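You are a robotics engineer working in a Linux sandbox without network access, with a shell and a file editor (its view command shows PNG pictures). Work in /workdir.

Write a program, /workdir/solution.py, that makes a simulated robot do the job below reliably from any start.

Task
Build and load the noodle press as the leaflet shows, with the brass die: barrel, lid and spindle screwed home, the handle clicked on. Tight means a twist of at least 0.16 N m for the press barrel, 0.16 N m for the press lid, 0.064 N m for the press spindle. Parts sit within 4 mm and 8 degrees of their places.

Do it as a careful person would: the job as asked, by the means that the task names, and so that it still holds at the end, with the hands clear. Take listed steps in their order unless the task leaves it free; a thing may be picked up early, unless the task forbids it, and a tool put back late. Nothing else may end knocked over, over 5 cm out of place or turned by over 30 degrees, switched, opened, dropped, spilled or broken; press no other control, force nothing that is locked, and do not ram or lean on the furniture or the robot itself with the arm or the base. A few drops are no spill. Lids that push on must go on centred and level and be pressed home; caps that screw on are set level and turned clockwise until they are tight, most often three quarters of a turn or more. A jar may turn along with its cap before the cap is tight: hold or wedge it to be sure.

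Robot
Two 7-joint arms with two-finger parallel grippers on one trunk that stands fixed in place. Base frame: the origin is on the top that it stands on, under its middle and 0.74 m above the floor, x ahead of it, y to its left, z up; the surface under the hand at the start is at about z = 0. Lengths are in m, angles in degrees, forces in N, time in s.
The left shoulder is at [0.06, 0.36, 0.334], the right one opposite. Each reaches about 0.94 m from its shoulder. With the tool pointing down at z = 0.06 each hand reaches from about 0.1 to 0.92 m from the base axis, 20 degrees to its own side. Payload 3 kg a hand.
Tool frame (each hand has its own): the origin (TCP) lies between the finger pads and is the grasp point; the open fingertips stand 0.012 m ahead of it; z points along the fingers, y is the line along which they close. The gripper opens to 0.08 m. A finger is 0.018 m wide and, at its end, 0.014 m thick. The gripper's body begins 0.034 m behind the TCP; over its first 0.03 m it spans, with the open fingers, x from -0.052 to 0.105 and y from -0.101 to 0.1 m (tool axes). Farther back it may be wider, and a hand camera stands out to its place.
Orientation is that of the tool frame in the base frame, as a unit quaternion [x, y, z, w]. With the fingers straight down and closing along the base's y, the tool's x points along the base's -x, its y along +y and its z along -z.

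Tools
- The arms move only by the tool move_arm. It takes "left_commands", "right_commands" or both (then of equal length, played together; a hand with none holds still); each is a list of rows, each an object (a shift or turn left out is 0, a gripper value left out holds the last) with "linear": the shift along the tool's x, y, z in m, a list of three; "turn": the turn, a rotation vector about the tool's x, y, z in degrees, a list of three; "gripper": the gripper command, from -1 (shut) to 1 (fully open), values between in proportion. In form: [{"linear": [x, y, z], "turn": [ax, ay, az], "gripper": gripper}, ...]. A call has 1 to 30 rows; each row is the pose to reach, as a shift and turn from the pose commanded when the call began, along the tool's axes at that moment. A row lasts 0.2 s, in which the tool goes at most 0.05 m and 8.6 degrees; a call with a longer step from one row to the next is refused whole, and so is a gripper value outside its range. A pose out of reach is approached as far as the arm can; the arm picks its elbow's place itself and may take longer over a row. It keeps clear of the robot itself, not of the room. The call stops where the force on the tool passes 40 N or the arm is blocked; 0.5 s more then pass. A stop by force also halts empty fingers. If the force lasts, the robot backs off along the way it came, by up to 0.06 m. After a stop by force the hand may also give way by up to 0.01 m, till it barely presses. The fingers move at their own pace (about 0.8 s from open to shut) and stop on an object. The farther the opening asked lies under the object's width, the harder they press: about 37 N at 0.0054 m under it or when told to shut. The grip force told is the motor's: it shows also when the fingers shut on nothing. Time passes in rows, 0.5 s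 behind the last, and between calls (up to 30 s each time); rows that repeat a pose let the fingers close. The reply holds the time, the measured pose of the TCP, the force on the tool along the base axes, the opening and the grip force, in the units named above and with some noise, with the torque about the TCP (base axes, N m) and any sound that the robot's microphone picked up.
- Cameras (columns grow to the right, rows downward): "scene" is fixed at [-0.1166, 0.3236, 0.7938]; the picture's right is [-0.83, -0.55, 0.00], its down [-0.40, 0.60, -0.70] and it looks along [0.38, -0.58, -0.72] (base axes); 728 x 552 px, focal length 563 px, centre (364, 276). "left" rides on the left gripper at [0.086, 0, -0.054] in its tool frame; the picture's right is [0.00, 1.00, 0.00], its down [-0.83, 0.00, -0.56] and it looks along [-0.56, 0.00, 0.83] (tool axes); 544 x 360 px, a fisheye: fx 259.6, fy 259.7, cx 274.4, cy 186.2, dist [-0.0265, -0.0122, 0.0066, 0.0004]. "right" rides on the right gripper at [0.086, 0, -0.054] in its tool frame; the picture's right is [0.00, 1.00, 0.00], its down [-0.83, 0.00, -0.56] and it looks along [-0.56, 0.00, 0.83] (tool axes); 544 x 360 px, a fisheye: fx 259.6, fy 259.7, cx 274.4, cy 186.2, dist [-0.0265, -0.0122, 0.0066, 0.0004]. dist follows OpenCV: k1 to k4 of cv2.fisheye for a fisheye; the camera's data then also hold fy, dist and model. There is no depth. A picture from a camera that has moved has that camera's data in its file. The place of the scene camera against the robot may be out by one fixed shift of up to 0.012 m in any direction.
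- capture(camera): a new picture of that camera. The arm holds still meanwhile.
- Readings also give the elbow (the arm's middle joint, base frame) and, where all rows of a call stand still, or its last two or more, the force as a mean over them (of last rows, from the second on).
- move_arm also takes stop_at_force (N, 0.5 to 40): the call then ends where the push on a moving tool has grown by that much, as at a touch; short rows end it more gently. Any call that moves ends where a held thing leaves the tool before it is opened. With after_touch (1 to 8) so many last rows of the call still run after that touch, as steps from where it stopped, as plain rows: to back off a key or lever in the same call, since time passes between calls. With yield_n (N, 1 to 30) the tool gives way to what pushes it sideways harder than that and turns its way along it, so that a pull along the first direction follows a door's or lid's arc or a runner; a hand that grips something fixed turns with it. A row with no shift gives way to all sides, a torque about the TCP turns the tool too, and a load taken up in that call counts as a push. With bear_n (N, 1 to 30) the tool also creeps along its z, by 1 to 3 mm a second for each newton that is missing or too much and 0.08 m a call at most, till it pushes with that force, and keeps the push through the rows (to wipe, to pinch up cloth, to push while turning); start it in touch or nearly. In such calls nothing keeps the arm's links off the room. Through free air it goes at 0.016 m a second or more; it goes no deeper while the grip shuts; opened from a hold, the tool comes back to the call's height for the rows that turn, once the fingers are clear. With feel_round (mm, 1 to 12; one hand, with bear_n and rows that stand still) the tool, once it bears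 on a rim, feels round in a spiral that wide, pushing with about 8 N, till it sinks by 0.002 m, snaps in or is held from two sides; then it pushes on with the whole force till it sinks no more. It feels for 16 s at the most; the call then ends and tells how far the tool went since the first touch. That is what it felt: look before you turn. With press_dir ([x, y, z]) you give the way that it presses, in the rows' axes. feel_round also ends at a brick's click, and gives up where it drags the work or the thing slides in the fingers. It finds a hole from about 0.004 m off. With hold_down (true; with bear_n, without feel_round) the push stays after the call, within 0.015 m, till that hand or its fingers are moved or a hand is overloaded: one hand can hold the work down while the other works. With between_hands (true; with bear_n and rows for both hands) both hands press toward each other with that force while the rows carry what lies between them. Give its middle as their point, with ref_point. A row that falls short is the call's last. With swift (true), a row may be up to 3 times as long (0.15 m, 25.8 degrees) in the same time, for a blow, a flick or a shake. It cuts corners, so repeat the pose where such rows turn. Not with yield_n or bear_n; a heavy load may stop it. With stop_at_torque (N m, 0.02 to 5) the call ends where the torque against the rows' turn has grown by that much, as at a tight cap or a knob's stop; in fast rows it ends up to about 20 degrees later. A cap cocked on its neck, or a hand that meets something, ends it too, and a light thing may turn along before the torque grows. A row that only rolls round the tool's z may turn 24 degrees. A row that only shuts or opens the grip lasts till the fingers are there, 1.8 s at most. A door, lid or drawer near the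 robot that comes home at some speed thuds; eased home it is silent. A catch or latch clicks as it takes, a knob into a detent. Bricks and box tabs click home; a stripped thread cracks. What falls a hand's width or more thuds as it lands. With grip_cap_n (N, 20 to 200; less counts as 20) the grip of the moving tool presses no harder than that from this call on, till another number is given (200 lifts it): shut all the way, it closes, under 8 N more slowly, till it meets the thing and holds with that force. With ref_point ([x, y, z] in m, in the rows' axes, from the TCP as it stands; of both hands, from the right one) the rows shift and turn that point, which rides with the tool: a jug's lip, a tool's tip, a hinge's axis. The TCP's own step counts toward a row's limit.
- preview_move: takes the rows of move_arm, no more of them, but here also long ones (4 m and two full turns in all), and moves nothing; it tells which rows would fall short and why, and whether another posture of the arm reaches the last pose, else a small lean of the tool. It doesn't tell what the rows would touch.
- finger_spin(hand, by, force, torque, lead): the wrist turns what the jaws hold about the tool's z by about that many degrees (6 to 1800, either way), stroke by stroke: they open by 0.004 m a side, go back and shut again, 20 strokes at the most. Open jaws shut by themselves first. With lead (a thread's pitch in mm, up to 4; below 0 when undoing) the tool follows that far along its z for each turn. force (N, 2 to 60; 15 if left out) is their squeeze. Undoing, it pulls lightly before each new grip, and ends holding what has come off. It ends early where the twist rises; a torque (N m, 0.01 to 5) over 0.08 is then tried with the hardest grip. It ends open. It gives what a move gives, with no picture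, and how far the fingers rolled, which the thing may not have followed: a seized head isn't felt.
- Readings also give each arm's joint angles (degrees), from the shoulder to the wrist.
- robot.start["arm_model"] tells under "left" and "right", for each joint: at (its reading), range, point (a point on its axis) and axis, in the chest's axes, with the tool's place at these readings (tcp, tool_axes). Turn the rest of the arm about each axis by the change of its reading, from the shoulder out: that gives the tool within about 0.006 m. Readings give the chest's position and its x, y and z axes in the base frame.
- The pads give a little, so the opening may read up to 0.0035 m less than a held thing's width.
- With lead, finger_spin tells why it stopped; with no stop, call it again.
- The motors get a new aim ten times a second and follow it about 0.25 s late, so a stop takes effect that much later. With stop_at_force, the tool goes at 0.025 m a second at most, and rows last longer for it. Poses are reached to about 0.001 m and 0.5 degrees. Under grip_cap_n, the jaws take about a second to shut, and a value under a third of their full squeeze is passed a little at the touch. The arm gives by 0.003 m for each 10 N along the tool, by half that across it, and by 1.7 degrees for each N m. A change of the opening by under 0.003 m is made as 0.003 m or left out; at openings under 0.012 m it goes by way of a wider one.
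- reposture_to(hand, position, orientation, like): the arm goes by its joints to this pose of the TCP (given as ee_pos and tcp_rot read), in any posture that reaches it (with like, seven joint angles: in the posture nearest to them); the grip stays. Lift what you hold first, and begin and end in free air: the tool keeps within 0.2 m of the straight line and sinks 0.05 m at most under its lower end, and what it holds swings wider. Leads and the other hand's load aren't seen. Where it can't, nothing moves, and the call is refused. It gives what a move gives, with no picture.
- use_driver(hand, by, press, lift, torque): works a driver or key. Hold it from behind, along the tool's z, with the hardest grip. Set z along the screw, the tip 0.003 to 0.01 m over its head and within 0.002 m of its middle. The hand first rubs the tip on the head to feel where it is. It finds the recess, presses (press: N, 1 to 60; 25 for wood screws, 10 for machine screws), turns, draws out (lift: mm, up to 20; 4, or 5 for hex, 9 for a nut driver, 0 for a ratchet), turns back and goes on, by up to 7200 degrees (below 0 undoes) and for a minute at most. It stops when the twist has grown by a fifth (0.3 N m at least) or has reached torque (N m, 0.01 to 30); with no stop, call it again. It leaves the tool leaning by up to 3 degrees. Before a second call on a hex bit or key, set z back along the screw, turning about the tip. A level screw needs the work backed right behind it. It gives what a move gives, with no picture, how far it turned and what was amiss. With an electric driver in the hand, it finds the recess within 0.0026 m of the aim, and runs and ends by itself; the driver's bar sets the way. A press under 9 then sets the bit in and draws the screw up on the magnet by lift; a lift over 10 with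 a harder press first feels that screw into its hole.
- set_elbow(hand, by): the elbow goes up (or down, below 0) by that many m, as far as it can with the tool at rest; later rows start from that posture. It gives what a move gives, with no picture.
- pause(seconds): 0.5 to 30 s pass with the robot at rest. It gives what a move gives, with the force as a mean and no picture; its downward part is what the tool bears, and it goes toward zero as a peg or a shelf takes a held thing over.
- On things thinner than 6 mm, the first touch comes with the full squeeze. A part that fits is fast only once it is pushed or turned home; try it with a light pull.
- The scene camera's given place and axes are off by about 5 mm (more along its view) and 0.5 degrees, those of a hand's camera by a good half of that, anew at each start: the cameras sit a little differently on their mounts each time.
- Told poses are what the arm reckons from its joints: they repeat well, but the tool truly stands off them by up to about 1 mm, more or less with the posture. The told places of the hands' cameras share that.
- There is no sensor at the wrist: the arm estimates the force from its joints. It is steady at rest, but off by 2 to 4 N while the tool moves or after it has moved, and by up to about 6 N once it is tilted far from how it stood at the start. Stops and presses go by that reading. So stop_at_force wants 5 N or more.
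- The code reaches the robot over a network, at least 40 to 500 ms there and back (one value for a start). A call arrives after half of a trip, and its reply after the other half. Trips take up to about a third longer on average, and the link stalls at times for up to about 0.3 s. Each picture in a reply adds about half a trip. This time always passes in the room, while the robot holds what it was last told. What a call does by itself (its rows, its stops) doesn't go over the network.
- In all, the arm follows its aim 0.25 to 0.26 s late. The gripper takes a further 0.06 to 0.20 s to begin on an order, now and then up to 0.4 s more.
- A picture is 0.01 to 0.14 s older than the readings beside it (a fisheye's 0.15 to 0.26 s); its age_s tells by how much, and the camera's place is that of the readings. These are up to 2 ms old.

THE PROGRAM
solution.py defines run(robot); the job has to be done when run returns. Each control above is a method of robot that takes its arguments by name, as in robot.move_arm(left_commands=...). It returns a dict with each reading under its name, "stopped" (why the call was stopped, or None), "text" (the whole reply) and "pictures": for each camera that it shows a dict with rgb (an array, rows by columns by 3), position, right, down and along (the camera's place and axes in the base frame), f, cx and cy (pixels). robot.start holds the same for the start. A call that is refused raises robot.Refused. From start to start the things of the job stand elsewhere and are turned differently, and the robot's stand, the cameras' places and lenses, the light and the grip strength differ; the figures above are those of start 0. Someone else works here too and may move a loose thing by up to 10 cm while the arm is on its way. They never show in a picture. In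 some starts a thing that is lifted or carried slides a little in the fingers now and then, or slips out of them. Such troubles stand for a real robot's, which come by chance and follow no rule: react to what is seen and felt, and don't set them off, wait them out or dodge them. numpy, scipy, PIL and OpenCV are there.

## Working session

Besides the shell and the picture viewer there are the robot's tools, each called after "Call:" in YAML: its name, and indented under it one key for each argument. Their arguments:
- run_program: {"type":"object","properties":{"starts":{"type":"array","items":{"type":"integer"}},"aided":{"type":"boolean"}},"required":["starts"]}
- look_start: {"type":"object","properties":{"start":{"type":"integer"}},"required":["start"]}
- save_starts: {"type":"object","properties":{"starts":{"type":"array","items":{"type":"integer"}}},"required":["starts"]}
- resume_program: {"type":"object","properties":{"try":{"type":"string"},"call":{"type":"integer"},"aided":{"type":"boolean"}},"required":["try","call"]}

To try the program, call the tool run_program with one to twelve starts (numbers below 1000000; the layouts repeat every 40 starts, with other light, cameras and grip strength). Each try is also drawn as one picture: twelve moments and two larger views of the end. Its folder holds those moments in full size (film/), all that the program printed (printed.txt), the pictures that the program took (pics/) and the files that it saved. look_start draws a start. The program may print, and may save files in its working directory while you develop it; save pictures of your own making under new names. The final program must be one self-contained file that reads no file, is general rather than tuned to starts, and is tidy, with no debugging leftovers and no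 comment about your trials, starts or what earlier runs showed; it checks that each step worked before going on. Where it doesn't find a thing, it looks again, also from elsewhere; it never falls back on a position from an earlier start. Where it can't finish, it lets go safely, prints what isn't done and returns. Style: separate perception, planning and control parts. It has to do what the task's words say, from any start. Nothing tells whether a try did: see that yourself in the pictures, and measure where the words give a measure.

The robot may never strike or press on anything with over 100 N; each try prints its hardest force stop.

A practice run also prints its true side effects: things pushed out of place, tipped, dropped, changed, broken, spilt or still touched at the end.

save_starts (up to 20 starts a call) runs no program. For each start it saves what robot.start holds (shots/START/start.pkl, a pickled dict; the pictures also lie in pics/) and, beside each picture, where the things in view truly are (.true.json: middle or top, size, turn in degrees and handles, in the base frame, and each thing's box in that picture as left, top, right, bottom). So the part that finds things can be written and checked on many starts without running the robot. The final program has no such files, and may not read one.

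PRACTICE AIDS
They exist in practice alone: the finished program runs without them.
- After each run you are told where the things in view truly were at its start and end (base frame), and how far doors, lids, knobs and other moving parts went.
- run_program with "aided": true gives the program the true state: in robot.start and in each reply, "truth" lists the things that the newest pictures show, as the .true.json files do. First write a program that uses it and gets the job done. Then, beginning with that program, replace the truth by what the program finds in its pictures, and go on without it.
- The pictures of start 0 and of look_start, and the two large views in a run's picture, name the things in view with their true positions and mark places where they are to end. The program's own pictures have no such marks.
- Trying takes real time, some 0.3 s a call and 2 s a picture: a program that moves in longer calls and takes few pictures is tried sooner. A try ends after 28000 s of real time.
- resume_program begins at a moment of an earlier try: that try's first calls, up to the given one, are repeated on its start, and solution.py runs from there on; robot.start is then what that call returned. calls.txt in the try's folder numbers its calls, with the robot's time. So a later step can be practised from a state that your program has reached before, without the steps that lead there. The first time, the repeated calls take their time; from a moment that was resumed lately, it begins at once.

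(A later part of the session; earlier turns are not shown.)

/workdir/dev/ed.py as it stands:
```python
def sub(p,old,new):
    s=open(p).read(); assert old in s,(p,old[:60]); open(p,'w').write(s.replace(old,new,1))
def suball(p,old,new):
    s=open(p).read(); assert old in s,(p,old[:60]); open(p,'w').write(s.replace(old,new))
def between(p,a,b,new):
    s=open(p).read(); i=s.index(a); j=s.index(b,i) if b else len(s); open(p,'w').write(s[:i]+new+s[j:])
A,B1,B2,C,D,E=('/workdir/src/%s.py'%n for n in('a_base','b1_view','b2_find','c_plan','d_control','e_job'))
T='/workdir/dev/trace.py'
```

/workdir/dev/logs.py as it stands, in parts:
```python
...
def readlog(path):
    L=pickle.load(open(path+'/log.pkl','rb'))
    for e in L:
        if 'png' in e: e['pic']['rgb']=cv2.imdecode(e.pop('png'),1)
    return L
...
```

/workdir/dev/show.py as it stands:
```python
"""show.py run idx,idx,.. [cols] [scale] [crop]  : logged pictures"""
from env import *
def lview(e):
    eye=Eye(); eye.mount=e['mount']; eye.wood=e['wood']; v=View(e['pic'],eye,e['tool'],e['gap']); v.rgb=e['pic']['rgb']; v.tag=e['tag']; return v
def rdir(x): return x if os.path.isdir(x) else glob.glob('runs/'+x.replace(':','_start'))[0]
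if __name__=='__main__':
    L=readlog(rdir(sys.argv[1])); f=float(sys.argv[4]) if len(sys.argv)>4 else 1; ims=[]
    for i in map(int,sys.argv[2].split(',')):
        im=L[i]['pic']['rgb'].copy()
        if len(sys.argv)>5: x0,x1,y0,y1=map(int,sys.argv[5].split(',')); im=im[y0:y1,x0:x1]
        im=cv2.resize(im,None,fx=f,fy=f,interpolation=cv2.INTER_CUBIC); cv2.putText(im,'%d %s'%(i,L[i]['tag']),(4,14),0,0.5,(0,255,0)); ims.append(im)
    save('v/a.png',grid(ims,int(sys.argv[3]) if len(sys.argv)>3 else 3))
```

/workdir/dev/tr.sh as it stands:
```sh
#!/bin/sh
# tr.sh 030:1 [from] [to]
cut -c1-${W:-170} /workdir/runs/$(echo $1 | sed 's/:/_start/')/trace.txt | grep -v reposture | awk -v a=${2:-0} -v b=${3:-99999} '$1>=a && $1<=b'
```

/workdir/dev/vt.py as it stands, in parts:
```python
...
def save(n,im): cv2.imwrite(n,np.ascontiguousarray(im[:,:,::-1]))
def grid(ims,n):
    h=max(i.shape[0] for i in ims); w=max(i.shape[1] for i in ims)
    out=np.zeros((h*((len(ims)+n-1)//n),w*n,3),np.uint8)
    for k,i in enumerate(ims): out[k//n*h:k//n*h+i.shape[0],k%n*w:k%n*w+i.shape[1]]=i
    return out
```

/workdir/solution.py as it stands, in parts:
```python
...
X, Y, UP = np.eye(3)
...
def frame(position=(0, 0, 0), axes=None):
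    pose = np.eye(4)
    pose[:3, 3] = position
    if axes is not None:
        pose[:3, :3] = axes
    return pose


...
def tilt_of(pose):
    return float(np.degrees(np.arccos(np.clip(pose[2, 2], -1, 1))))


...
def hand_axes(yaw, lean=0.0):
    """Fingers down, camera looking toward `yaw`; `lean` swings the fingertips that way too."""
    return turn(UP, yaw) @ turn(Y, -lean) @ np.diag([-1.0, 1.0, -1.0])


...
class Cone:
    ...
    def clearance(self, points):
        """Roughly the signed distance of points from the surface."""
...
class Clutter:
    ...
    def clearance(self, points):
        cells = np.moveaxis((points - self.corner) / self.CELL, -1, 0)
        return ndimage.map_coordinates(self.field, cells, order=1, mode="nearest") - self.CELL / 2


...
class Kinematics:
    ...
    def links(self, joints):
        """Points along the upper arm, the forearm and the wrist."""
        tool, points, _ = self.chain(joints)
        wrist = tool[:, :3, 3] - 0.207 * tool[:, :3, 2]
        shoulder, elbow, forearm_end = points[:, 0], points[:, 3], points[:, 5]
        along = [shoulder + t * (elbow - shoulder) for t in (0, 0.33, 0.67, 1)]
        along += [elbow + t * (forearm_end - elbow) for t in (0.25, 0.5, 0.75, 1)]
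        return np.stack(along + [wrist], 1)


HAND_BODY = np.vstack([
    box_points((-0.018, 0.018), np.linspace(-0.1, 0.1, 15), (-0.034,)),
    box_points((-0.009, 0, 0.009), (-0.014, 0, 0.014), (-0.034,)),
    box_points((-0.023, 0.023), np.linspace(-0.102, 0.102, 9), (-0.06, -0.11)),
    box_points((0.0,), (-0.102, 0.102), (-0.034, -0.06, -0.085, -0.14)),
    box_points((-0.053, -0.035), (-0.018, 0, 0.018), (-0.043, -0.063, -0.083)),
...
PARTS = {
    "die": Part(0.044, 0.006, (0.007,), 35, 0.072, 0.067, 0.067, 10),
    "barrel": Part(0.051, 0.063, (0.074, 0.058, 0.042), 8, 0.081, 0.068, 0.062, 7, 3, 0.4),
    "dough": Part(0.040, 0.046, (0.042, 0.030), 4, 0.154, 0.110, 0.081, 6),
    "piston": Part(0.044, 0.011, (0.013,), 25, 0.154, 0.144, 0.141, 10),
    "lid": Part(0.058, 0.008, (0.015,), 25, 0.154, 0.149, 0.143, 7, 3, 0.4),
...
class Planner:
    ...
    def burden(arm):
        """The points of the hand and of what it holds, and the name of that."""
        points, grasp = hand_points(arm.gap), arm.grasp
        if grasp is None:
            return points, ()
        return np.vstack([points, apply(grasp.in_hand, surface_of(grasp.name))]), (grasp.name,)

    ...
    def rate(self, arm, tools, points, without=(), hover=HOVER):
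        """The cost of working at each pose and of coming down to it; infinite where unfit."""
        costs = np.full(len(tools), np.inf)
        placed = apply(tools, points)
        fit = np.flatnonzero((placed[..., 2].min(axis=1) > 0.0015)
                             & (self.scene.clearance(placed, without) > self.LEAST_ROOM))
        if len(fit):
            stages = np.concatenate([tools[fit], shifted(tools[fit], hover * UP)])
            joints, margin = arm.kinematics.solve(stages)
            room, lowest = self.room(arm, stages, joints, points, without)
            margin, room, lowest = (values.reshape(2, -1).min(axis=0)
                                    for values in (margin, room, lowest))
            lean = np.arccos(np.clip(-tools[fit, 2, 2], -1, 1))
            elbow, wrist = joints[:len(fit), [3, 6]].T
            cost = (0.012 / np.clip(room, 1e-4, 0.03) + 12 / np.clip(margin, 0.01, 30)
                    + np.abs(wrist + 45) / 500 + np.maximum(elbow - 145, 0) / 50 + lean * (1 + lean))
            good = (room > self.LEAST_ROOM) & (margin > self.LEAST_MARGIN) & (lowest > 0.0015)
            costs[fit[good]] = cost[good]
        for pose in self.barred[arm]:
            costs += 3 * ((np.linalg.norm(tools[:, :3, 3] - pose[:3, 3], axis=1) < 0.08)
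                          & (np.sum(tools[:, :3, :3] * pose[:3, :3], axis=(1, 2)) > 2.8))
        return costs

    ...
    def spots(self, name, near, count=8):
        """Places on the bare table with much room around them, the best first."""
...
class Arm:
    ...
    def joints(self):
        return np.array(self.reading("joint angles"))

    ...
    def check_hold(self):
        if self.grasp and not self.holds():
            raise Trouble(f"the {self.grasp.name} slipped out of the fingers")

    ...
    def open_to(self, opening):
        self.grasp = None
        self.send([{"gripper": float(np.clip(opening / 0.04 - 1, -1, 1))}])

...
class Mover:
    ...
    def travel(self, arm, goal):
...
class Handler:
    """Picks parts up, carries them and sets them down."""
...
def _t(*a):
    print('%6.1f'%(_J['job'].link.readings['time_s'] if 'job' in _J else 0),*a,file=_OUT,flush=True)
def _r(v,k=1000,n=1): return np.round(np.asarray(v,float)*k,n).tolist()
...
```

View /workdir/v/a.png

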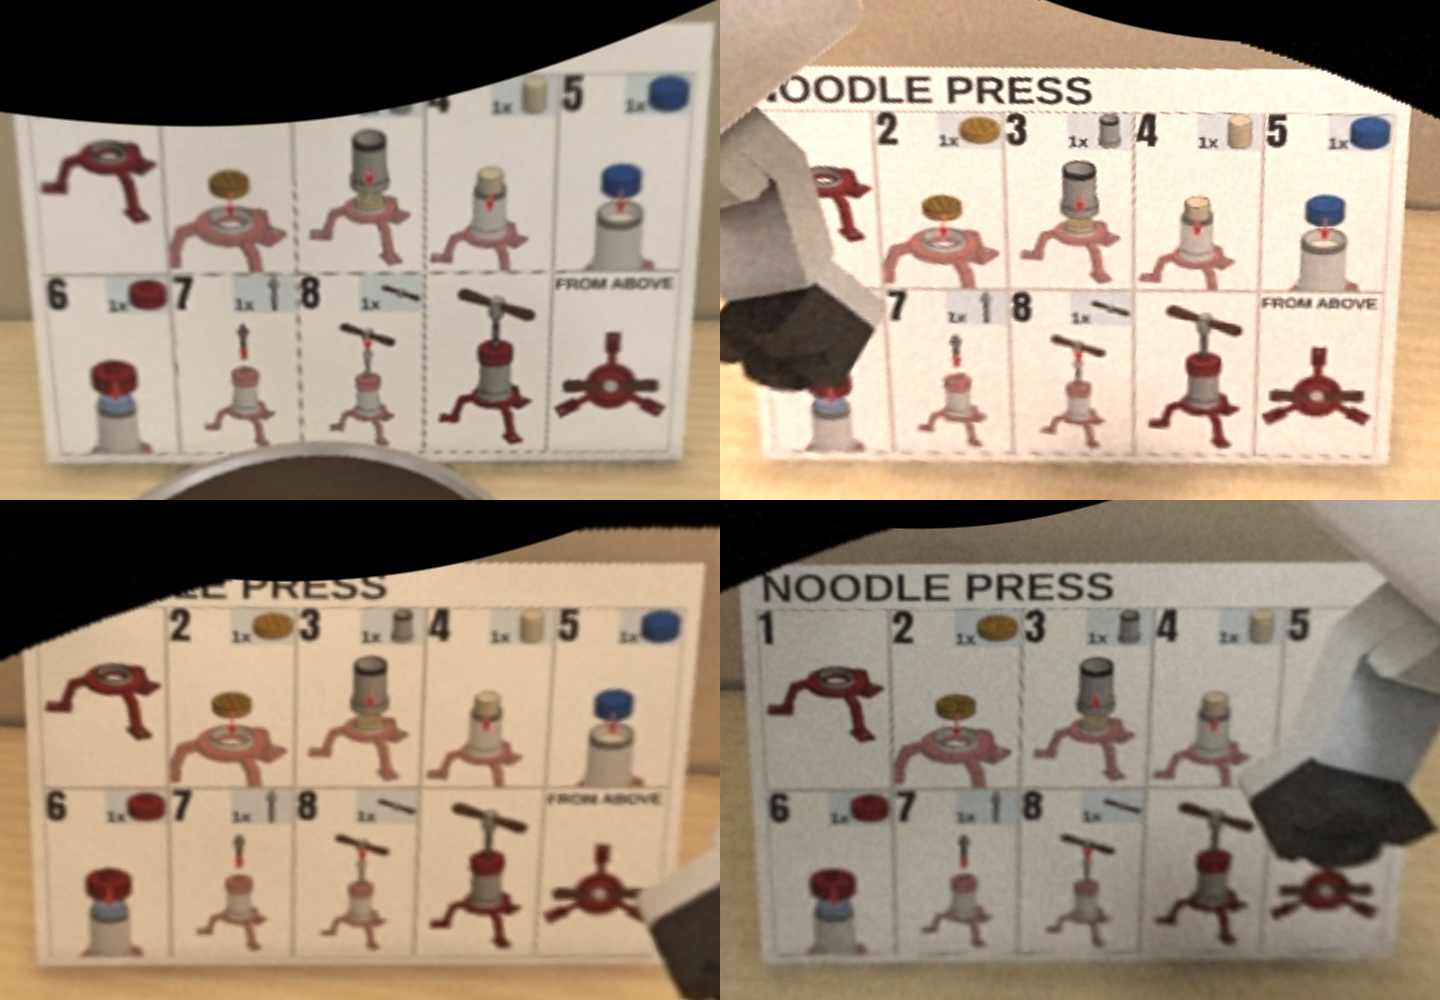

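```bash
cd /workdir; W=170 dev/tr.sh 046:10 215 330 | cut -c1-170; echo; W=250 dev/tr.sh 046:16 195 250 | cut -c1-250;  echo; W=170 dev/tr.sh 046:17 190 260 | cut -c1-170;echo; W=170 dev/tr.sh 046:10 720 860 | grep -v -E "elbow|finger_spin" | cut -c1-170; python3 dev/show.py 046:17 23,24 2 1.3
```

```text
 215.1  gripped 23 0.74/1.00 moved [-0.2, 0.0, -0.1] 0.0 deg err [-0.4, 0.1, 0.0] tilt 0/0 gap 0.0426 
 221.1    move_arm stopped in row 16 (left hand): the held thing left the tool; the commanded   
 224.8 TROUBLE the die slipped out of the fingers
 224.8 RECOVER die [0.309, 0.14, 0.117]
 244.8  see 25 die 0.00 False err [-4.3, -18.2, -70.0] tilt 0/24
 257.1  on_press 27 0.58/0.97 moved [3.5, 6.3, -1.6] 15.6 deg err [0.6, 2.0, -1.7] tilt 16/24 gap 0.0120 
 257.1  on_press 27 0.53/0.97 moved [4.1, 5.6, 2.8] 8.3 deg err [0.4, 1.6, -0.9] tilt 8/24 gap 0.0120 
 288.6   feel True to 0.0900 at [305.4, 139.5, 92.9]  [-0.9, -1.5, 2.3]
 291.8  on_press 28 0.75/0.94 moved [0.0, 0.0, -0.7] 0.0 deg err [-1.2, 0.5, 0.7] tilt 0/0 gap 0.0563 
 291.8 FIT barrel
 291.8  plan barrel left press lean 30->63 open 0.069 cost 2.8 cpu 0.4
 312.6  see 29 barrel 0.33 True err [-1.4, 0.3, 0.7] tilt 93/93
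 325.8  gripped 30 0.26/1.00 moved [0.2, -0.0, 0.1] 0.0 deg err [-0.9, -0.8, 0.7] tilt 93/93 gap 0.0501 

 195.9    preview left hand would fall short: row 26, 27, 28, 29, 30 (row 26: the arm would meet the other arm; short by 0.041 m and 0.0 degrees; another posture of the arm reaches the last pose)
 203.9  slide 24 0.56 [-0.1, 0.0, 0.3] 0.1 deg err [0.1, 0.3, -3.4] tilt 0/1 (before err [-0.1, 0.2, -3.3] tilt 0/1)
 210.8   feel True to 0.1041 at [309.3, -109.8, 107.0] part z 0.0649 [0.4, 2.0, 2.0]
 213.6    preview left hand would fall short: row 4, 5, 6, 7, 8, 9, 10, 11, 12, 13, 14, 15, 16, 17, 18, 19, 20, 21, 22, 23, 24, 25, 26, 27, 28, 29, 30 (row 4: the arm would meet the other arm; short by 0.018 m and 0.0 degrees; another posture of the 
 213.6   no cross left [0.31, -0.11, 0.16] [69.0, 30.0, 15.0, 122.0, -81.0, 89.0, -28.0] -> [0.31, -0.11, 0.19] [62.0, 9.0, 0.0, 130.0, -0.0, 41.0, -43.0]
 213.6    preview left hand would fall short: row 3, 4, 5, 6, 7, 8, 9, 10, 11, 12, 13, 14, 15, 16, 17, 18, 19, 20, 21, 22, 23, 24, 25, 26, 27, 28, 29, 30 (row 3: the arm would meet the other arm; short by 0.018 m and 0.0 degrees; another posture of t
 213.6   no cross left [0.31, -0.11, 0.16] [69.0, 30.0, 15.0, 122.0, -81.0, 89.0, -28.0] -> [0.31, -0.11, 0.4] [62.0, -5.0, -0.0, 114.0, -0.0, 71.0, 62.0]
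 213.6   CLIMB left [0.31, -0.11, 0.16]

 194.9  see 22 barrel 0.26 True err [-0.7, -0.5, 0.7] tilt 93/93
 204.7  gripped 23 0.33/1.00 moved [0.7, 0.0, -0.4] 0.0 deg err [0.2, -0.7, 0.7] tilt 93/93 gap 0.0499 
 213.8  slide 24 0.70 [4.0, 0.0, 8.6] 6.4 deg err [3.7, -3.9, -1.9] tilt 6/1 (before err [0.6, -0.9, -1.1] tilt 0/1)
 217.2   feel True to 0.1367 at [308.6, -59.8, 156.7] part z 0.0834 [-1.0, 0.3, -0.5]
 225.7    move_arm stopped in row 1 (right hand): it sank and bears again, or is held from two sides; the commanded pose is now the measured one  
 225.7   round [3.3, -1.3, -10.2] [311.9, -61.1, 146.5] part z 0.0733 [-3.3, 0.7, -2.5]
 259.8    finger_spin   310.0

 722.5   feel True to 0.2530 at [310.0, 140.8, 259.6] part z 0.1801 [0.1, 0.6, 1.1]
 729.0   orbit [311.9, 143.1, 179.1] [0.0, -0.2, 3.2]
 731.3   feel False to 0.2646 at [308.3, 139.5, 264.1] part z 0.1846 [0.3, 0.5, -1.5]
 741.3  slide 49 0.52 [-1.5, 0.0, -0.5] 1.2 deg err [-0.7, -0.4, 0.2] tilt 4/3 yaw 135/-15.0 (before err [-0.3, -0.3, -0.3] tilt 3/3 yaw 135/-15.0)
 741.3  hanging 49 0.57/1.00 moved [-0.0, -0.3, -0.0] 0.2 deg err [-0.7, -0.3, 0.2] tilt 4/3 yaw 135/-15.0 gap 0.0195 (before err [-0.7, -0.4, 0.2] tilt 4/3 yaw 135/-15.0
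 745.5   feel True to 0.2522 at [310.1, 140.6, 258.4] part z 0.1787 [-3.6, -4.0, 1.8]
 752.1   orbit [309.1, 139.7, 177.1] [3.7, -1.2, 2.0]
 754.1   feel True to 0.2628 at [309.8, 140.2, 256.8] part z 0.1771 [4.2, 0.3, -0.7]
 802.2   spin right False [310.6, 140.3, 253.6]
 839.8   spin right False [309.7, 140.3, 249.1]
 852.4   spin right True [309.7, 140.1, 249.0]
 855.5  on_press 50 0.38/0.82 moved [0.0, -0.0, -0.5] 3.8 deg err [-1.2, 0.5, 0.5] tilt 0/0 yaw 131/-15.0 gap 0.0357 
 855.5 FIT handle
 855.5  plan handle left press lean 0->0 open 0.044 cost 1.7 cpu 0.1
```

View /workdir/v/a.png

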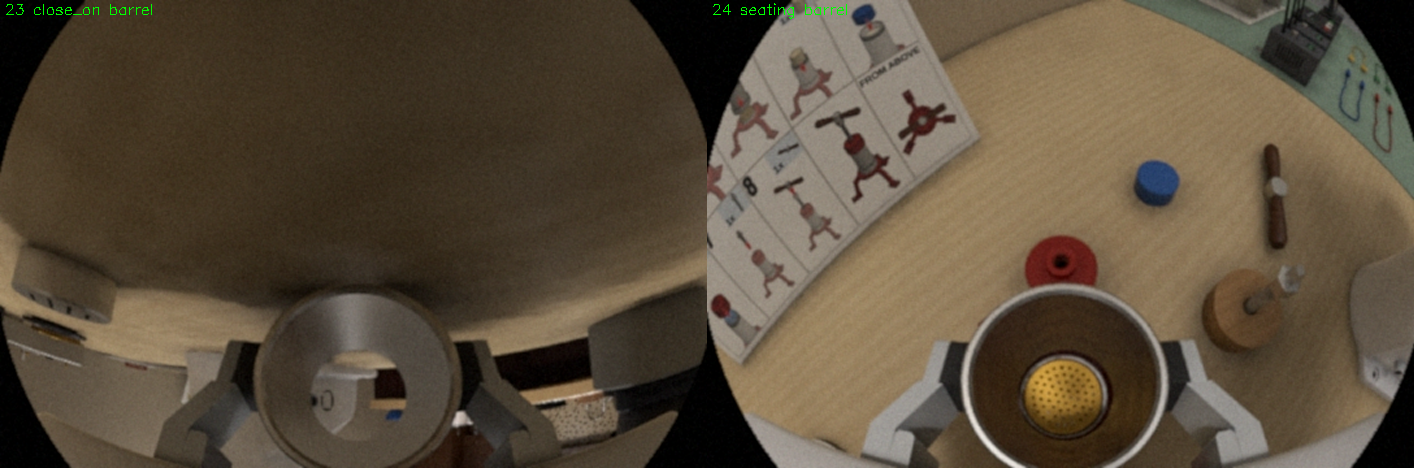

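```bash
cd /workdir; cat > /tmp/e1.py <<'EOF'
exec(open('/workdir/dev/ed.py').read())
sub(C,'''            good = (room > self.LEAST_ROOM) & (margin''','''            cost += np.clip(3 - arm.kinematics.passing_room(joints[:len(fit)]) / 0.03, 0, 1.5)
            good = (room > self.LEAST_ROOM) & (margin''')
sub(C,'''        return np.stack(along + [wrist], 1)
''','''        return np.stack(along + [wrist], 1)

    def passing_room(self, joints):
        """How wide of the other arm's shoulder the wrist passes on its way up from these postures."""
        wrist = self.links(joints)[:, -2:]
        wrist[..., 2] = self.shoulder[2]
        return self.other_shoulder.clearance(wrist).min(axis=1)
''')
EOF
python3 /tmp/e1.py; cat > dev/x_drop.py <<'EOF'


# dev only: let each part fall once, tilted, over a free place
_rng=np.random.default_rng(); _dropped=set(); _carry=Handler.carry
_WHICH=set(PARTS)
def _carry2(self,arm,goal):
    n=arm.grasp.name
    if n in _WHICH and n not in _dropped:
        _dropped.add(n); pl=self.planner; pts,_=pl.burden(arm)
        want=_rng.choice([45,70,90]) if n!='barrel' else _rng.choice([0,20]); h=_rng.uniform(.05,.12)
        best=None
        for spot in pl.spots(n,np.array([.38,.1*arm.side,0]),4):
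            tools=np.array([frame(spot+(h+.03)*UP,hand_axes(y,l)) for y in range(0,360,30) for l in range(-90,91,15)])
            tilt=np.array([tilt_of(t@arm.grasp.in_hand) for t in tools])
            c=pl.rate(arm,tools,pts,(n,))*.2+np.abs(tilt-want)/10
            if best is None or c.min()<best[0]: best=(c.min(),tools[np.argmin(c)])
        self.mover.travel(arm,best[1]); _t('DROP',n,'tilt %.0f'%tilt_of(best[1]@arm.grasp.in_hand),_r(best[1][:3,3]))
        g=arm.grasp; arm.open_to(.08); arm.grasp=g; arm.check_hold()
    return _carry(self,arm,goal)
Handler.carry=_carry2
EOF
cat dev/mk.sh; dev/mk.sh dev/x_drop.py; python3 -c "
import ast;ast.parse(open('solution.py').read())"; python3 dev/r7.py 1 1 045:16 041:11
```

```text
#!/bin/sh
cd /workdir; cat src/*.py dev/trace.py $1 > solution.py; python3 -c "import solution"
045:16  bar(0.47,-0.15): table
041:11  bar(0.38,0.15):push100,8s han*(0.12,-0.20): c4.9
28 0
```

Call:
run_program:
  starts: [41,45,53,58]
  aided: true

```text
start 41: the program ran to its end; ended at 2772 s after 1420 calls; force stops 1, the hardest at 40 N; side effects: np spindle was dropped, not set down; np dough was dropped, not set down; picture: runs/047_start41/film.png
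truly, at the start (base frame, m): brass vermicelli die middle [0.235, -0.04, 0.007], turned 38.0 degrees; rice dough roll middle [0.373, 0.428, 0.034], turned 103.0 degrees; press piston middle [0.448, -0.112, 0.012], turned -172.0 degrees; press barrel middle [0.345, 0.285, 0.027], turned -50.0 degrees; press lid middle [0.471, 0.045, 0.019], turned 99.0 degrees; press spindle middle [0.347, 0.014, 0.056], turned -95.0 degrees; press handle middle [0.265, -0.148, 0.012], turned 149.0 degrees; leaflet middle [0.641, 0.077, 0.133], turned -92.0 degrees; dough saucer middle [0.373, 0.428, 0.007], turned 103.0 degrees; spindle block middle [0.347, 0.014, 0.015], turned 85.0 degrees; steel ribbon die middle [0.26, 0.38, 0.007], turned -90.0 degrees
truly, at the end (base frame, m): press barrel middle [0.31, 0.14, 0.108], turned 170.0 degrees; press lid middle [0.31, 0.14, 0.162], turned -37.0 degrees; press spindle middle [0.31, 0.14, 0.217], turned 99.0 degrees; press handle middle [0.483, -0.2, 0.074], turned 24.0 degrees
Trying again, as the die slipped out of the fingers.
Trying again, as the barrel slipped out of the fingers.
Trying again, as the left arm did not get through: stopped in row 29 (left hand): the force on the tool passed its limit at 40 N (the readings are from after the stop); the commanded pose is now the measured one.
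Trying again, as the dough slipped out of the fingers.
Trying again, as the piston slipped out of the fingers.
Trying again, as the piston slipped out of the fingers.
Trying again, as the lid slipped out of the fingers.
Trying again, as the spindle slipped out of the fingers.
Trying again, as the spindle slipped out of the fingers.
Trying again, as the handle slipped out of the fingers.
Trying again, as the handle is not to be seen.
Trying again, as the handle is not to be seen.
Trying again, as the handle is not to be seen.
Trying again, as the handle is not to be seen.
Trying again, as the handle is not to be seen.
Trying again, as the handle is not to be seen.
Trying again, as the handle is not to be seen.
Trying again, as the handle is not to be seen.
Stopped, as the handle could not be fitted.
Not fitted: handle.

start 45: the program ran to its end; ended at 2475 s after 1311 calls; force stops 0; side effects: none; picture: runs/047_start45/film.png
truly, at the start (base frame, m): brass vermicelli die middle [0.248, -0.26, 0.007], turned 35.0 degrees; rice dough roll middle [0.355, 0.221, 0.034], turned 95.0 degrees; press piston middle [0.479, -0.155, 0.012], turned 136.0 degrees; press barrel middle [0.476, 0.122, 0.027], turned -55.0 degrees; press lid middle [0.471, 0.005, 0.019], turned 79.0 degrees; press spindle middle [0.374, -0.265, 0.056], turned -126.0 degrees; press handle middle [0.465, -0.402, 0.012], turned 146.0 degrees; leaflet middle [0.648, -0.16, 0.133], turned -91.0 degrees; spindle block middle [0.374, -0.265, 0.015], turned 54.0 degrees
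truly, at the end (base frame, m): press barrel middle [0.31, -0.11, 0.108], turned -19.0 degrees; press lid middle [0.31, -0.11, 0.162], turned -41.0 degrees; press spindle middle [0.31, -0.11, 0.217], turned -166.0 degrees; press handle middle [0.543, 0.177, 0.074], turned -54.0 degrees
Trying again, as the left arm did not get through: stopped in row 14 (left hand): the arm was blocked (hand on something outside); the commanded pose is now the measured one.
Trying again, as the left arm did not get through: stopped in row 7 (left hand): the arm was blocked; the commanded pose is now the measured one.
Trying again, as the left arm did not get through: stopped in row 6 (left hand): the arm was blocked (hand on something outside); the commanded pose is now the measured one.
Trying again, as the barrel slipped out of the fingers.
Trying again, as the dough slipped out of the fingers.
Trying again, as the piston slipped out of the fingers.
Trying again, as the lid slipped out of the fingers.
Trying again, as the spindle slipped out of the fingers.
Trying again, as the handle slipped out of the fingers.
Trying again, as the handle is not to be seen.
Trying again, as the handle is not to be seen.
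Trying again, as the handle is not to be seen.
Trying again, as the handle is not to be seen.
Trying again, as the handle is not to be seen.
Trying again, as the handle is not to be seen.
Trying again, as the handle is not to be seen.
Trying again, as the handle is not to be seen.
Stopped, as the handle could not be fitted.
Not fitted: handle.

start 53: the program ran to its end; ended at 1475 s after 708 calls; force stops 0; side effects: none; picture: runs/047_start53/film.png
truly, at the start (base frame, m): brass vermicelli die middle [0.286, 0.091, 0.007], turned 99.0 degrees; rice dough roll middle [0.394, 0.238, 0.034], turned 93.0 degrees; press piston middle [0.442, 0.075, 0.012], turned 166.0 degrees; press barrel middle [0.411, -0.113, 0.027], turned 33.0 degrees; press lid middle [0.224, -0.275, 0.019], turned -35.0 degrees; press spindle middle [0.442, -0.246, 0.056], turned -66.0 degrees; press handle middle [0.249, -0.407, 0.012], turned 57.0 degrees; leaflet middle [0.656, -0.12, 0.133], turned -95.0 degrees; spindle block middle [0.442, -0.246, 0.015], turned 114.0 degrees; dough saucer middle [0.394, 0.238, 0.007], turned 93.0 degrees; steel ribbon die middle [0.26, 0.18, 0.007], turned -90.0 degrees
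truly, at the end (base frame, m): press barrel middle [0.31, -0.06, 0.108], turned -150.0 degrees; press lid middle [0.31, -0.06, 0.162], turned 38.0 degrees; press spindle middle [0.31, -0.06, 0.217], turned 174.0 degrees; press handle middle [0.31, -0.06, 0.264], turned -90.0 degrees
Trying again, as the die slipped out of the fingers.
Trying again, as the barrel slipped out of the fingers.
Trying again, as the dough slipped out of the fingers.
Trying again, as the piston slipped out of the fingers.
Trying again, as the lid slipped out of the fingers.
Trying again, as the spindle slipped out of the fingers.
Trying again, as the handle slipped out of the fingers.
Trying again, as the left arm did not get through: stopped in row 4 (left hand): the arm was blocked (forearm on something outside); the commanded pose is now the measured one.
Trying again, as the left arm did not get through: stopped in row 4 (left hand): the arm was blocked (forearm on something outside); the commanded pose is now the measured one.
The press is built and loaded.

start 58: the program ran to its end; ended at 1662 s after 797 calls; force stops 1, the hardest at 40 N; side effects: none; picture: runs/047_start58/film.png
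truly, at the start (base frame, m): brass vermicelli die middle [0.515, 0.201, 0.007], turned -82.0 degrees; rice dough roll middle [0.458, 0.374, 0.034], turned 59.0 degrees; press piston middle [0.342, -0.123, 0.012], turned 35.0 degrees; press barrel middle [0.29, 0.255, 0.027], turned 15.0 degrees; press lid middle [0.445, 0.123, 0.019], turned 89.0 degrees; press spindle middle [0.314, 0.016, 0.056], turned -51.0 degrees; press handle middle [0.302, -0.227, 0.012], turned 176.0 degrees; dough saucer middle [0.458, 0.374, 0.007], turned 59.0 degrees; leaflet middle [0.662, 0.064, 0.133], turned -92.0 degrees; gas knob middle [0.475, 0.63, 0.014], turned -135.0 degrees
truly, at the end (base frame, m): press barrel middle [0.31, 0.14, 0.108], turned 121.0 degrees; press lid middle [0.31, 0.14, 0.162], turned 45.0 degrees; press spindle middle [0.31, 0.14, 0.217], turned 53.0 degrees; press handle middle [0.31, 0.14, 0.264], turned -90.0 degrees
Trying again, as the die slipped out of the fingers.
Trying again, as the die slipped out of the fingers.
Trying again, as the barrel slipped out of the fingers.
Trying again, as the dough slipped out of the fingers.
Trying again, as the piston slipped out of the fingers.
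Trying again, as the lid slipped out of the fingers.
Trying again, as the lid slipped out of the fingers.
Trying again, as the lid does not sit between the fingers as it should.
Trying again, as the spindle slipped out of the fingers.
Trying again, as the spindle slipped out of the fingers.
Trying again, as the handle slipped out of the fingers.
The press is built and loaded.
```

```bash
cd /workdir; for s in 41 45 53 58; do echo == $s; grep -E "DROP|TROUBLE|plan |shove|see .*(True|False)|CLIMB|no cross|40 N" runs/047_start$s/trace.txt | awk '/see/{print $1,$2,$3,$4,$5,$6,$8 $9 $10,$12; next} /plan/{print $1,$2,$3,$4,$5,$6,$7,$8,$9,$10,$11,$12; next} {print substr($0,1,110)}' | awk 'BEGIN{p=0} /DROP|TROUBLE/{p=4} p>0{print; p--}' | grep -v "slipped" | head -42; done
```

```text
== 41
 186.9 DROP die tilt 90 [440.0, -280.0, 142.2]
212.5 see 21 die 0.68 True [0.8,0.3,0.0] 0/180
212.5 plan die right press lean 0->0 open 0.062 cost 1.6 cpu
217.6 see 22 die 0.82 True [1.6,0.9,0.0] 0/180
 309.1 DROP barrel tilt 17 [540.0, -280.0, 110.7]
335.0 see 29 barrel 0.29 True [70.9,142.5,-18.3] 93/0
335.0 plan barrel NONE        
 335.0  shove barrel left top [589.6, -120.6, 73.2] [-64.9, 3.8, 0.0] lean 20 swing -270 cpu 3.8
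 359.3 TROUBLE the left arm did not get through: stopped in row 29 (left hand): the force on the tool passed i
372.9 see 31 barrel 0.11 True [-0.6,-0.8,0.0] 180/0
372.9 plan barrel left table [0.476, -0.272, 0.03] tilt 93 lean 30->57
385.6 see 32 barrel 0.05 False [34.0,-80.4,-18.3] 93/0
601.4 see 42 saucer 0.03 False inview) 
601.4 see 42 dough 0.29 True [1.8,-0.3,0.0] 0/0
601.4 plan dough right press lean 0->0 open 0.058 cost 1.5 cpu
 687.9 DROP piston tilt 75 [500.0, -300.0, 115.5]
713.1 see 50 piston 0.67 True [1.2,0.2,0.0] 0/180
713.1 plan piston right press lean 0->0 open 0.062 cost 1.5 cpu
718.2 see 51 piston 0.81 True [1.3,0.3,0.0] 0/180
757.0 see 54 piston 0.74 True [0.9,0.6,0.0] 0/180
757.0 plan piston right press lean 0->0 open 0.062 cost 1.5 cpu
762.1 see 55 piston 0.81 True [0.6,1.0,0.0] 0/180
 823.5 DROP lid tilt 45 [480.0, -200.0, 99.5]
849.1 see 62 lid 0.45 True [1.2,0.7,-0.5] 180/180
849.1 plan lid left table [0.48, -0.182, 0.031] tilt 94 lean 45->41
877.6 see 63 lid 0.55 True [-0.0,0.4,-0.5] 180/180
1107.5 see 75 spindle 0.39 True [1.1,0.1,0.0] 0/0
1107.5 plan spindle right press lean 0->0 open 0.038 cost 1.5 cpu
1113.1 see 76 spindle 0.40 True [1.4,0.1,-0.0] 0/0
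1130.2 DROP spindle tilt 90 [500.0, -300.0, 145.8]
1156.0 see 79 spindle 0.16 True [3.4,0.6,0.2] 87/87
1156.0 plan spindle right press lean 45->42 open 0.038 cost 2.9 cpu
1160.8 see 80 block 0.00 False [-0.2,1.4,0.0] 0/0
1340.0 DROP handle tilt 90 [480.0, -200.0, 108.9]
1365.1 see 87 handle 0.00 False [-483.0,200.0,-62.5] 0/90
1424.0 see 97 handle 0.00 False [-486.3,203.5,-62.5] 0/90
1472.6 see 105 handle 0.00 False [-486.3,203.5,-62.5] 0/90
1526.0 TROUBLE the handle is not beseen 
1543.3 see 115 handle 0.00 False [-483.0,200.0,-62.5] 0/90
1600.7 see 125 handle 0.00 False [-483.0,200.0,-62.5] 0/90
1649.7 see 133 handle 0.00 False [-483.0,200.0,-62.5] 0/90
1701.0 TROUBLE the handle is not beseen 
== 45
 163.3 TROUBLE the left arm did not get through: stopped in row 14 (left hand): the arm was blocked (hand on s
 166.8 TROUBLE the left arm did not get through: stopped in row 7 (left hand): the arm was blocked; the comman
 169.7 TROUBLE the left arm did not get through: stopped in row 6 (left hand): the arm was blocked (hand on so
197.2 see 22 die 0.75 True [2.3,-1.1,0.0] 0/0
197.2 plan die left press lean 0->0 open 0.062 cost 1.5 cpu
203.4 see 23 die 0.73 True [1.2,-1.7,0.0] 0/0
 279.6 DROP barrel tilt 3 [300.0, -460.0, 124.1]
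316.4 see 30 barrel 0.42 True [0.4,0.3,-0.3] 93/93
316.4 plan barrel left press lean 15->78 open 0.069 cost 1.8 cpu
338.7 see 31 barrel 0.32 True [1.1,-2.6,-0.3] 93/93
529.0 see 38 dough 0.35 True [1.4,-0.6,0.0] 0/0
529.0 plan dough left press lean 0->0 open 0.058 cost 1.5 cpu
547.7 see 39 dough 0.46 True [0.8,-0.9,0.0] 0/0
 609.1 DROP piston tilt 75 [540.0, 180.0, 145.3]
632.5 see 46 piston 0.71 True [2.0,-1.0,0.0] 0/0
632.5 plan piston left press lean 0->0 open 0.062 cost 1.5 cpu
638.0 see 47 piston 0.79 True [1.6,-1.4,0.0] 0/0
 690.7 DROP lid tilt 75 [540.0, 180.0, 124.8]
714.0 see 54 lid 0.59 True [2.3,-0.9,-0.5] 0/0
714.0 plan lid left press lean 0->0 open 0.076 cost 1.5 cpu
719.2 see 55 lid 0.57 True [1.5,-1.2,-0.5] 0/0
 872.3 DROP spindle tilt 90 [540.0, 180.0, 102.3]
897.0 see 64 spindle 0.28 True [1.8,-2.4,0.2] 87/87
897.0 plan spindle right press lean 30->57 open 0.038 cost 2.5 cpu
917.2 see 65 block 0.00 False inview) 
1087.7 DROP handle tilt 90 [540.0, 180.0, 106.2]
1113.6 see 72 handle 0.00 False [-543.0,-177.0,-62.5] 0/90
1168.4 see 82 handle 0.00 False [-546.5,-179.8,-62.5] 0/90
1214.7 see 90 handle 0.00 False [-546.5,-179.8,-62.5] 0/90
1264.5 TROUBLE the handle is not beseen 
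1283.0 see 100 handle 0.00 False [-543.0,-177.0,-62.5] 0/90
1339.1 see 110 handle 0.06 False [49.4,44.6,-62.5] 0/90
1387.8 see 118 handle 0.04 False [66.8,-11.3,-61.0] 90/90
1438.2 TROUBLE the handle is not beseen 
1454.2 see 128 handle 0.00 False [-543.0,-177.0,-62.5] 0/90
1509.1 see 138 handle 0.05 False [37.2,32.6,-62.5] 0/90
1556.6 see 146 handle 0.04 False [66.9,-8.4,-62.5] 0/90
1606.6 TROUBLE the handle is not beseen 
1625.3 see 156 handle 0.00 False [-543.0,-177.0,-62.5] 0/90
1680.4 see 166 handle 0.06 False [50.3,43.8,-62.5] 0/90
1728.1 see 174 handle 0.00 False [-546.7,-173.1,-62.5] 0/90
1778.1 TROUBLE the handle is not beseen 
== 53
198.3 see 21 die 0.70 True [1.0,1.2,0.0] 0/180
198.3 plan die left press lean 0->0 open 0.062 cost 1.7 cpu
217.6 see 22 die 0.83 True [-0.3,1.0,0.0] 0/180
 288.2 DROP barrel tilt 3 [160.0, 100.0, 152.8]
311.1 see 29 barrel 0.38 True [0.7,1.2,-0.3] 93/93
311.1 plan barrel left press lean 30->63 open 0.069 cost 4.7 cpu
317.8 see 30 barrel 0.35 True [-0.7,1.2,-0.3] 93/93
518.1 see 37 saucer 0.01 False inview) 
518.1 see 37 dough 0.40 True [0.3,1.0,0.0] 0/0
518.1 plan dough right press lean 0->0 open 0.058 cost 2.1 cpu
 599.5 DROP piston tilt 90 [160.0, 100.0, 125.4]
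624.7 see 45 piston 0.02 False [-453.3,-190.2,-9.0] 0/93
681.0 see 55 piston 0.60 True [-0.6,0.6,1.0] 90/93
681.0 plan piston right table [0.46, -0.423, 0.006] tilt 17 lean 45->28
 818.6 DROP lid tilt 45 [380.0, 80.0, 90.7]
842.5 see 68 lid 0.63 True [-0.5,1.1,-0.5] 0/0
842.5 plan lid left press lean 0->0 open 0.076 cost 1.6 cpu
848.5 see 69 lid 0.62 True [-0.7,1.1,-0.5] 0/0
 986.1 DROP spindle tilt 75 [160.0, 100.0, 93.1]
1011.3 see 76 spindle 0.27 True [0.5,2.3,0.2] 87/87
1011.3 plan spindle right press lean 30->57 open 0.038 cost 2.5 cpu
1033.3 see 77 block 0.00 False inview) 
1330.0 see 88 handle 0.70 True [-0.4,1.2,-0.5] 0/0
1330.0 plan handle left press lean 30->30 open 0.044 cost 2.6 cpu
1338.1 see 89 handle 0.61 True [-0.1,1.3,-0.5] 0/0
1341.6 TROUBLE the left arm did not get through: stopped in row 4 (left hand): the arm was blocked (forearm on
1354.7 see 91 handle 0.66 True [0.4,2.3,-0.5] 0/0
1354.7 plan handle left press lean 30->30 open 0.044 cost 4.6 cpu
1363.9 see 92 handle 0.61 True [-0.3,1.5,-0.5] 0/0
1368.9 TROUBLE the left arm did not get through: stopped in row 4 (left hand): the arm was blocked (forearm on
1382.0 see 94 handle 0.66 True [0.4,2.0,-0.5] 0/0
1382.0 plan handle right press lean 30->30 open 0.044 cost 4.8 cpu
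1405.7 see 95 handle 0.76 True [0.0,0.3,-0.5] 0/0
== 58
 192.1 DROP die tilt 90 [500.0, -280.0, 130.0]
218.1 see 21 die 0.38 True [-1.4,0.8,0.0] 90/90
218.1 plan die left table [0.497, -0.3, 0.012] tilt 23 lean 30->37
243.9 see 22 die 0.39 True [0.2,0.8,0.0] 90/90
339.1 see 30 die 0.78 True [0.5,1.0,0.0] 0/0
339.1 plan die right press lean 0->0 open 0.062 cost 1.5 cpu
345.2 see 31 die 0.78 True [1.2,0.8,0.0] 0/0
 427.1 DROP barrel tilt 18 [500.0, -280.0, 130.3]
450.5 see 38 barrel 0.37 True [0.2,1.3,-0.3] 93/93
450.5 plan barrel left table [0.454, -0.28, 0.03] tilt 93 lean 15->15
458.3 see 39 barrel 0.34 True [1.2,-0.9,-0.3] 93/93
 697.7 DROP dough tilt 90 [500.0, -280.0, 121.8]
723.4 see 51 saucer 0.03 False inview) 
723.4 see 51 dough 0.30 True [-0.6,0.4,0.0] 0/0
723.4 plan dough right press lean 0->0 open 0.058 cost 1.5 cpu
 813.4 DROP piston tilt 75 [500.0, -280.0, 115.0]
838.8 see 59 piston 0.69 True [-0.2,-0.4,0.0] 0/0
838.8 plan piston right press lean 0->0 open 0.062 cost 1.5 cpu
843.9 see 60 piston 0.81 True [0.3,0.2,0.0] 0/0
 902.0 DROP lid tilt 90 [440.0, -100.0, 121.5]
927.3 see 67 lid 0.43 True [0.3,0.6,-0.5] 180/180
927.3 plan lid left table [0.449, -0.084, 0.031] tilt 94 lean 45->41
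953.7 see 68 lid 0.00 False [-2.7,3.6,-0.5] 0/180
1013.4 see 74 lid 0.40 True [0.2,0.6,-0.5] 180/180
1013.4 plan lid left table [0.431, -0.116, 0.029] tilt 90 lean 30->60
1028.6 see 75 lid 0.13 True [-2.6,-0.6,-0.5] 180/180
1038.5 TROUBLE the lid does not sit between the fingers as it should
1052.6 see 78 lid 0.42 True inview) 
1052.6 plan lid left table [0.445, -0.082, 0.031] tilt 94 lean 45->41
1062.7 see 79 lid 0.54 True inview) 
1309.2 see 92 spindle 0.39 True [-0.1,0.4,0.0] 0/0
1309.2 plan spindle right press lean 0->0 open 0.038 cost 1.5 cpu
1314.2 see 93 spindle 0.43 True [0.1,1.0,0.0] 0/0
1336.0 DROP spindle tilt 45 [440.0, -100.0, 129.4]
1363.4 see 97 spindle 0.28 True [0.7,2.7,0.2] 87/87
1363.4 plan spindle right press lean 45->42 open 0.038 cost 2.9 cpu
1369.5 see 98 block 0.00 False [0.3,0.3,0.0] 0/0
1562.7 DROP handle tilt 75 [420.0, -200.0, 145.7]
1589.2 see 105 handle 0.71 True [-0.4,0.7,-0.5] 0/0
1589.2 plan handle left press lean 0->0 open 0.044 cost 1.5 cpu
1596.7 see 106 handle 0.74 True [-0.3,0.9,-0.5] 0/0
```

```bash
cd /workdir; W=200 dev/tr.sh 047:45 140 200 | cut -c1-200; W=200 dev/tr.sh 047:53 1255 1385 | cut -c1-200; python3 - <<'EOF'
import sys; sys.path.insert(0,'dev')
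from show import *
ims=[]
for r,i,c in(('047:41',18,0),('047:41',22,0),('047:41',47,0),('047:41',51,0),('047:41',28,1),('047:41',29,1),('047:53',89,1),('047:45',20,1)):
    e=readlog(rdir(r))[i]; im=e['pic']['rgb']; print(r,i,e['tag'],e['tool'][:3,3].round(3),e['joints'].round())
    ims.append(cv2.resize(im if c else im[130:250,185:365],(480,320),interpolation=cv2.INTER_CUBIC))
save('v/a.png',grid(ims,4))
EOF
```

```text
 140.1  see 18 die 0.71 True err [1.2, -2.3, 0.0] tilt 0/0
 150.6  gripped 19 0.42/1.00 moved [1.6, 0.0, 0.0] 0.0 deg err [0.1, 0.1, 0.0] tilt 0/0 gap 0.0430 
 163.3    move_arm stopped in row 14 (left hand): the arm was blocked (hand on something outsi  
 163.3 TROUBLE the left arm did not get through: stopped in row 14 (left hand): the arm was blocked (hand on something outside); the commanded pose is now 
 163.3 RECOVER die [0.54, 0.261, 0.178]
 166.8    move_arm stopped in row 7 (left hand): the arm was blocked; the commanded pose is no  
 166.8 TROUBLE the left arm did not get through: stopped in row 7 (left hand): the arm was blocked; the commanded pose is now the measured one
 166.8 RECOVER die [0.539, 0.254, 0.267]
 167.7    move_arm stopped in row 2 (left hand): the arm was blocked (hand on something outsid  
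 169.7    move_arm stopped in row 6 (left hand): the arm was blocked (hand on something outsid  
 169.7 TROUBLE the left arm did not get through: stopped in row 6 (left hand): the arm was blocked (hand on something outside); the commanded pose is now t
 169.7 RECOVER die [0.536, 0.244, 0.262]
 180.5  slide 20 0.51 [-1.9, 0.0, 1.2] 3.0 deg err [-1.4, -1.1, -0.8] tilt 3/3 (before err [-0.3, -0.0, 0.4] tilt 0/3)
 185.8   feel False to 0.0183 at [249.7, -261.1, 18.4] part z 0.0004 [0.8, 0.3, 1.0]
 197.2  see 22 die 0.75 True err [2.3, -1.1, 0.0] tilt 0/0
 197.2  plan die left press lean 0->0 open 0.062 cost 1.5 cpu 0.3
1267.9   feel True to 0.0235 at [248.2, -405.5, 35.3]  [-1.9, -1.5, 1.5]
1272.9   wipe [337.5, -360.8, 33.3] [-2.8, -0.4, 3.8]
1285.2  see 84 handle 0.69 True err [-0.2, 1.3, -0.5] tilt 0/0 yaw 56/55.0
1285.2  plan handle left press lean 0->0 open 0.044 cost 1.9 cpu 0.1
1294.0  see 85 handle 0.71 True err [-0.8, 0.6, -0.5] tilt 0/0 yaw 56/55.0
1302.8  gripped 86 0.20/1.00 moved [-0.7, -0.0, 0.0] 0.0 deg err [0.1, -0.1, -0.5] tilt 0/0 yaw 56/55.0 gap 0.0255 
1308.7    move_arm stopped in row 13 (left hand): the held thing left the tool; the commanded   
1312.0 TROUBLE the handle slipped out of the fingers
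1312.0 RECOVER handle [0.31, -0.418, 0.105]
1330.0  see 88 handle 0.70 True err [-0.4, 1.2, -0.5] tilt 0/0 yaw 76/76.0
1330.0  plan handle left press lean 30->30 open 0.044 cost 2.6 cpu 0.1
1338.1  see 89 handle 0.61 True err [-0.1, 1.3, -0.5] tilt 0/0 yaw 76/76.0
1341.6    move_arm stopped in row 4 (left hand): the arm was blocked (forearm on something out  
1341.6 TROUBLE the left arm did not get through: stopped in row 4 (left hand): the arm was blocked (forearm on something outside); the commanded pose is no
1341.6 RECOVER handle [0.288, -0.454, 0.074]
1354.7  see 91 handle 0.66 True err [0.4, 2.3, -0.5] tilt 0/0 yaw 76/76.0
1354.7  plan handle left press lean 30->30 open 0.044 cost 4.6 cpu 0.1
1363.9  see 92 handle 0.61 True err [-0.3, 1.5, -0.5] tilt 0/0 yaw 76/76.0
1368.9    move_arm stopped in row 4 (left hand): the arm was blocked (forearm on something out  
1368.9 TROUBLE the left arm did not get through: stopped in row 4 (left hand): the arm was blocked (forearm on something outside); the commanded pose is no
1368.9 RECOVER handle [0.287, -0.452, 0.069]
1382.0  see 94 handle 0.66 True err [0.4, 2.0, -0.5] tilt 0/0 yaw 76/76.0
1382.0  plan handle right press lean 30->30 open 0.044 cost 4.8 cpu 0.1
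047:41 18 confirm die [ 0.235 -0.04   0.08 ] [ 27.   6.  32. 162. -12.  13.  -6.]
047:41 22 confirm die [ 0.445 -0.238  0.078] [ 18.   9.  -0. 155.   0.  16. -42.]
047:41 47 confirm piston [ 0.45  -0.112  0.084] [ 15.  15.  16. 144. -11.  22. -35.]
047:41 51 confirm piston [ 0.512 -0.274  0.083] [ 17.  15.  -6. 145.   4.  21. -53.]
047:41 28 search barrel [ 0.513 -0.286  0.258] [ 16.   2.  -6. 125.   0.  73.  -0.]
047:41 29 search barrel [ 0.542 -0.304  0.259] [ 17.  -5.  -5. 138. -27.  49. -79.]
047:53 89 confirm handle [ 0.284 -0.451  0.079] [ 45.  77.  48.  61. -44.  33. -19.]
047:45 20 seating die [ 0.249 -0.262  0.057] [ 57.  42.  17. 103. -18.  38. -51.]
```

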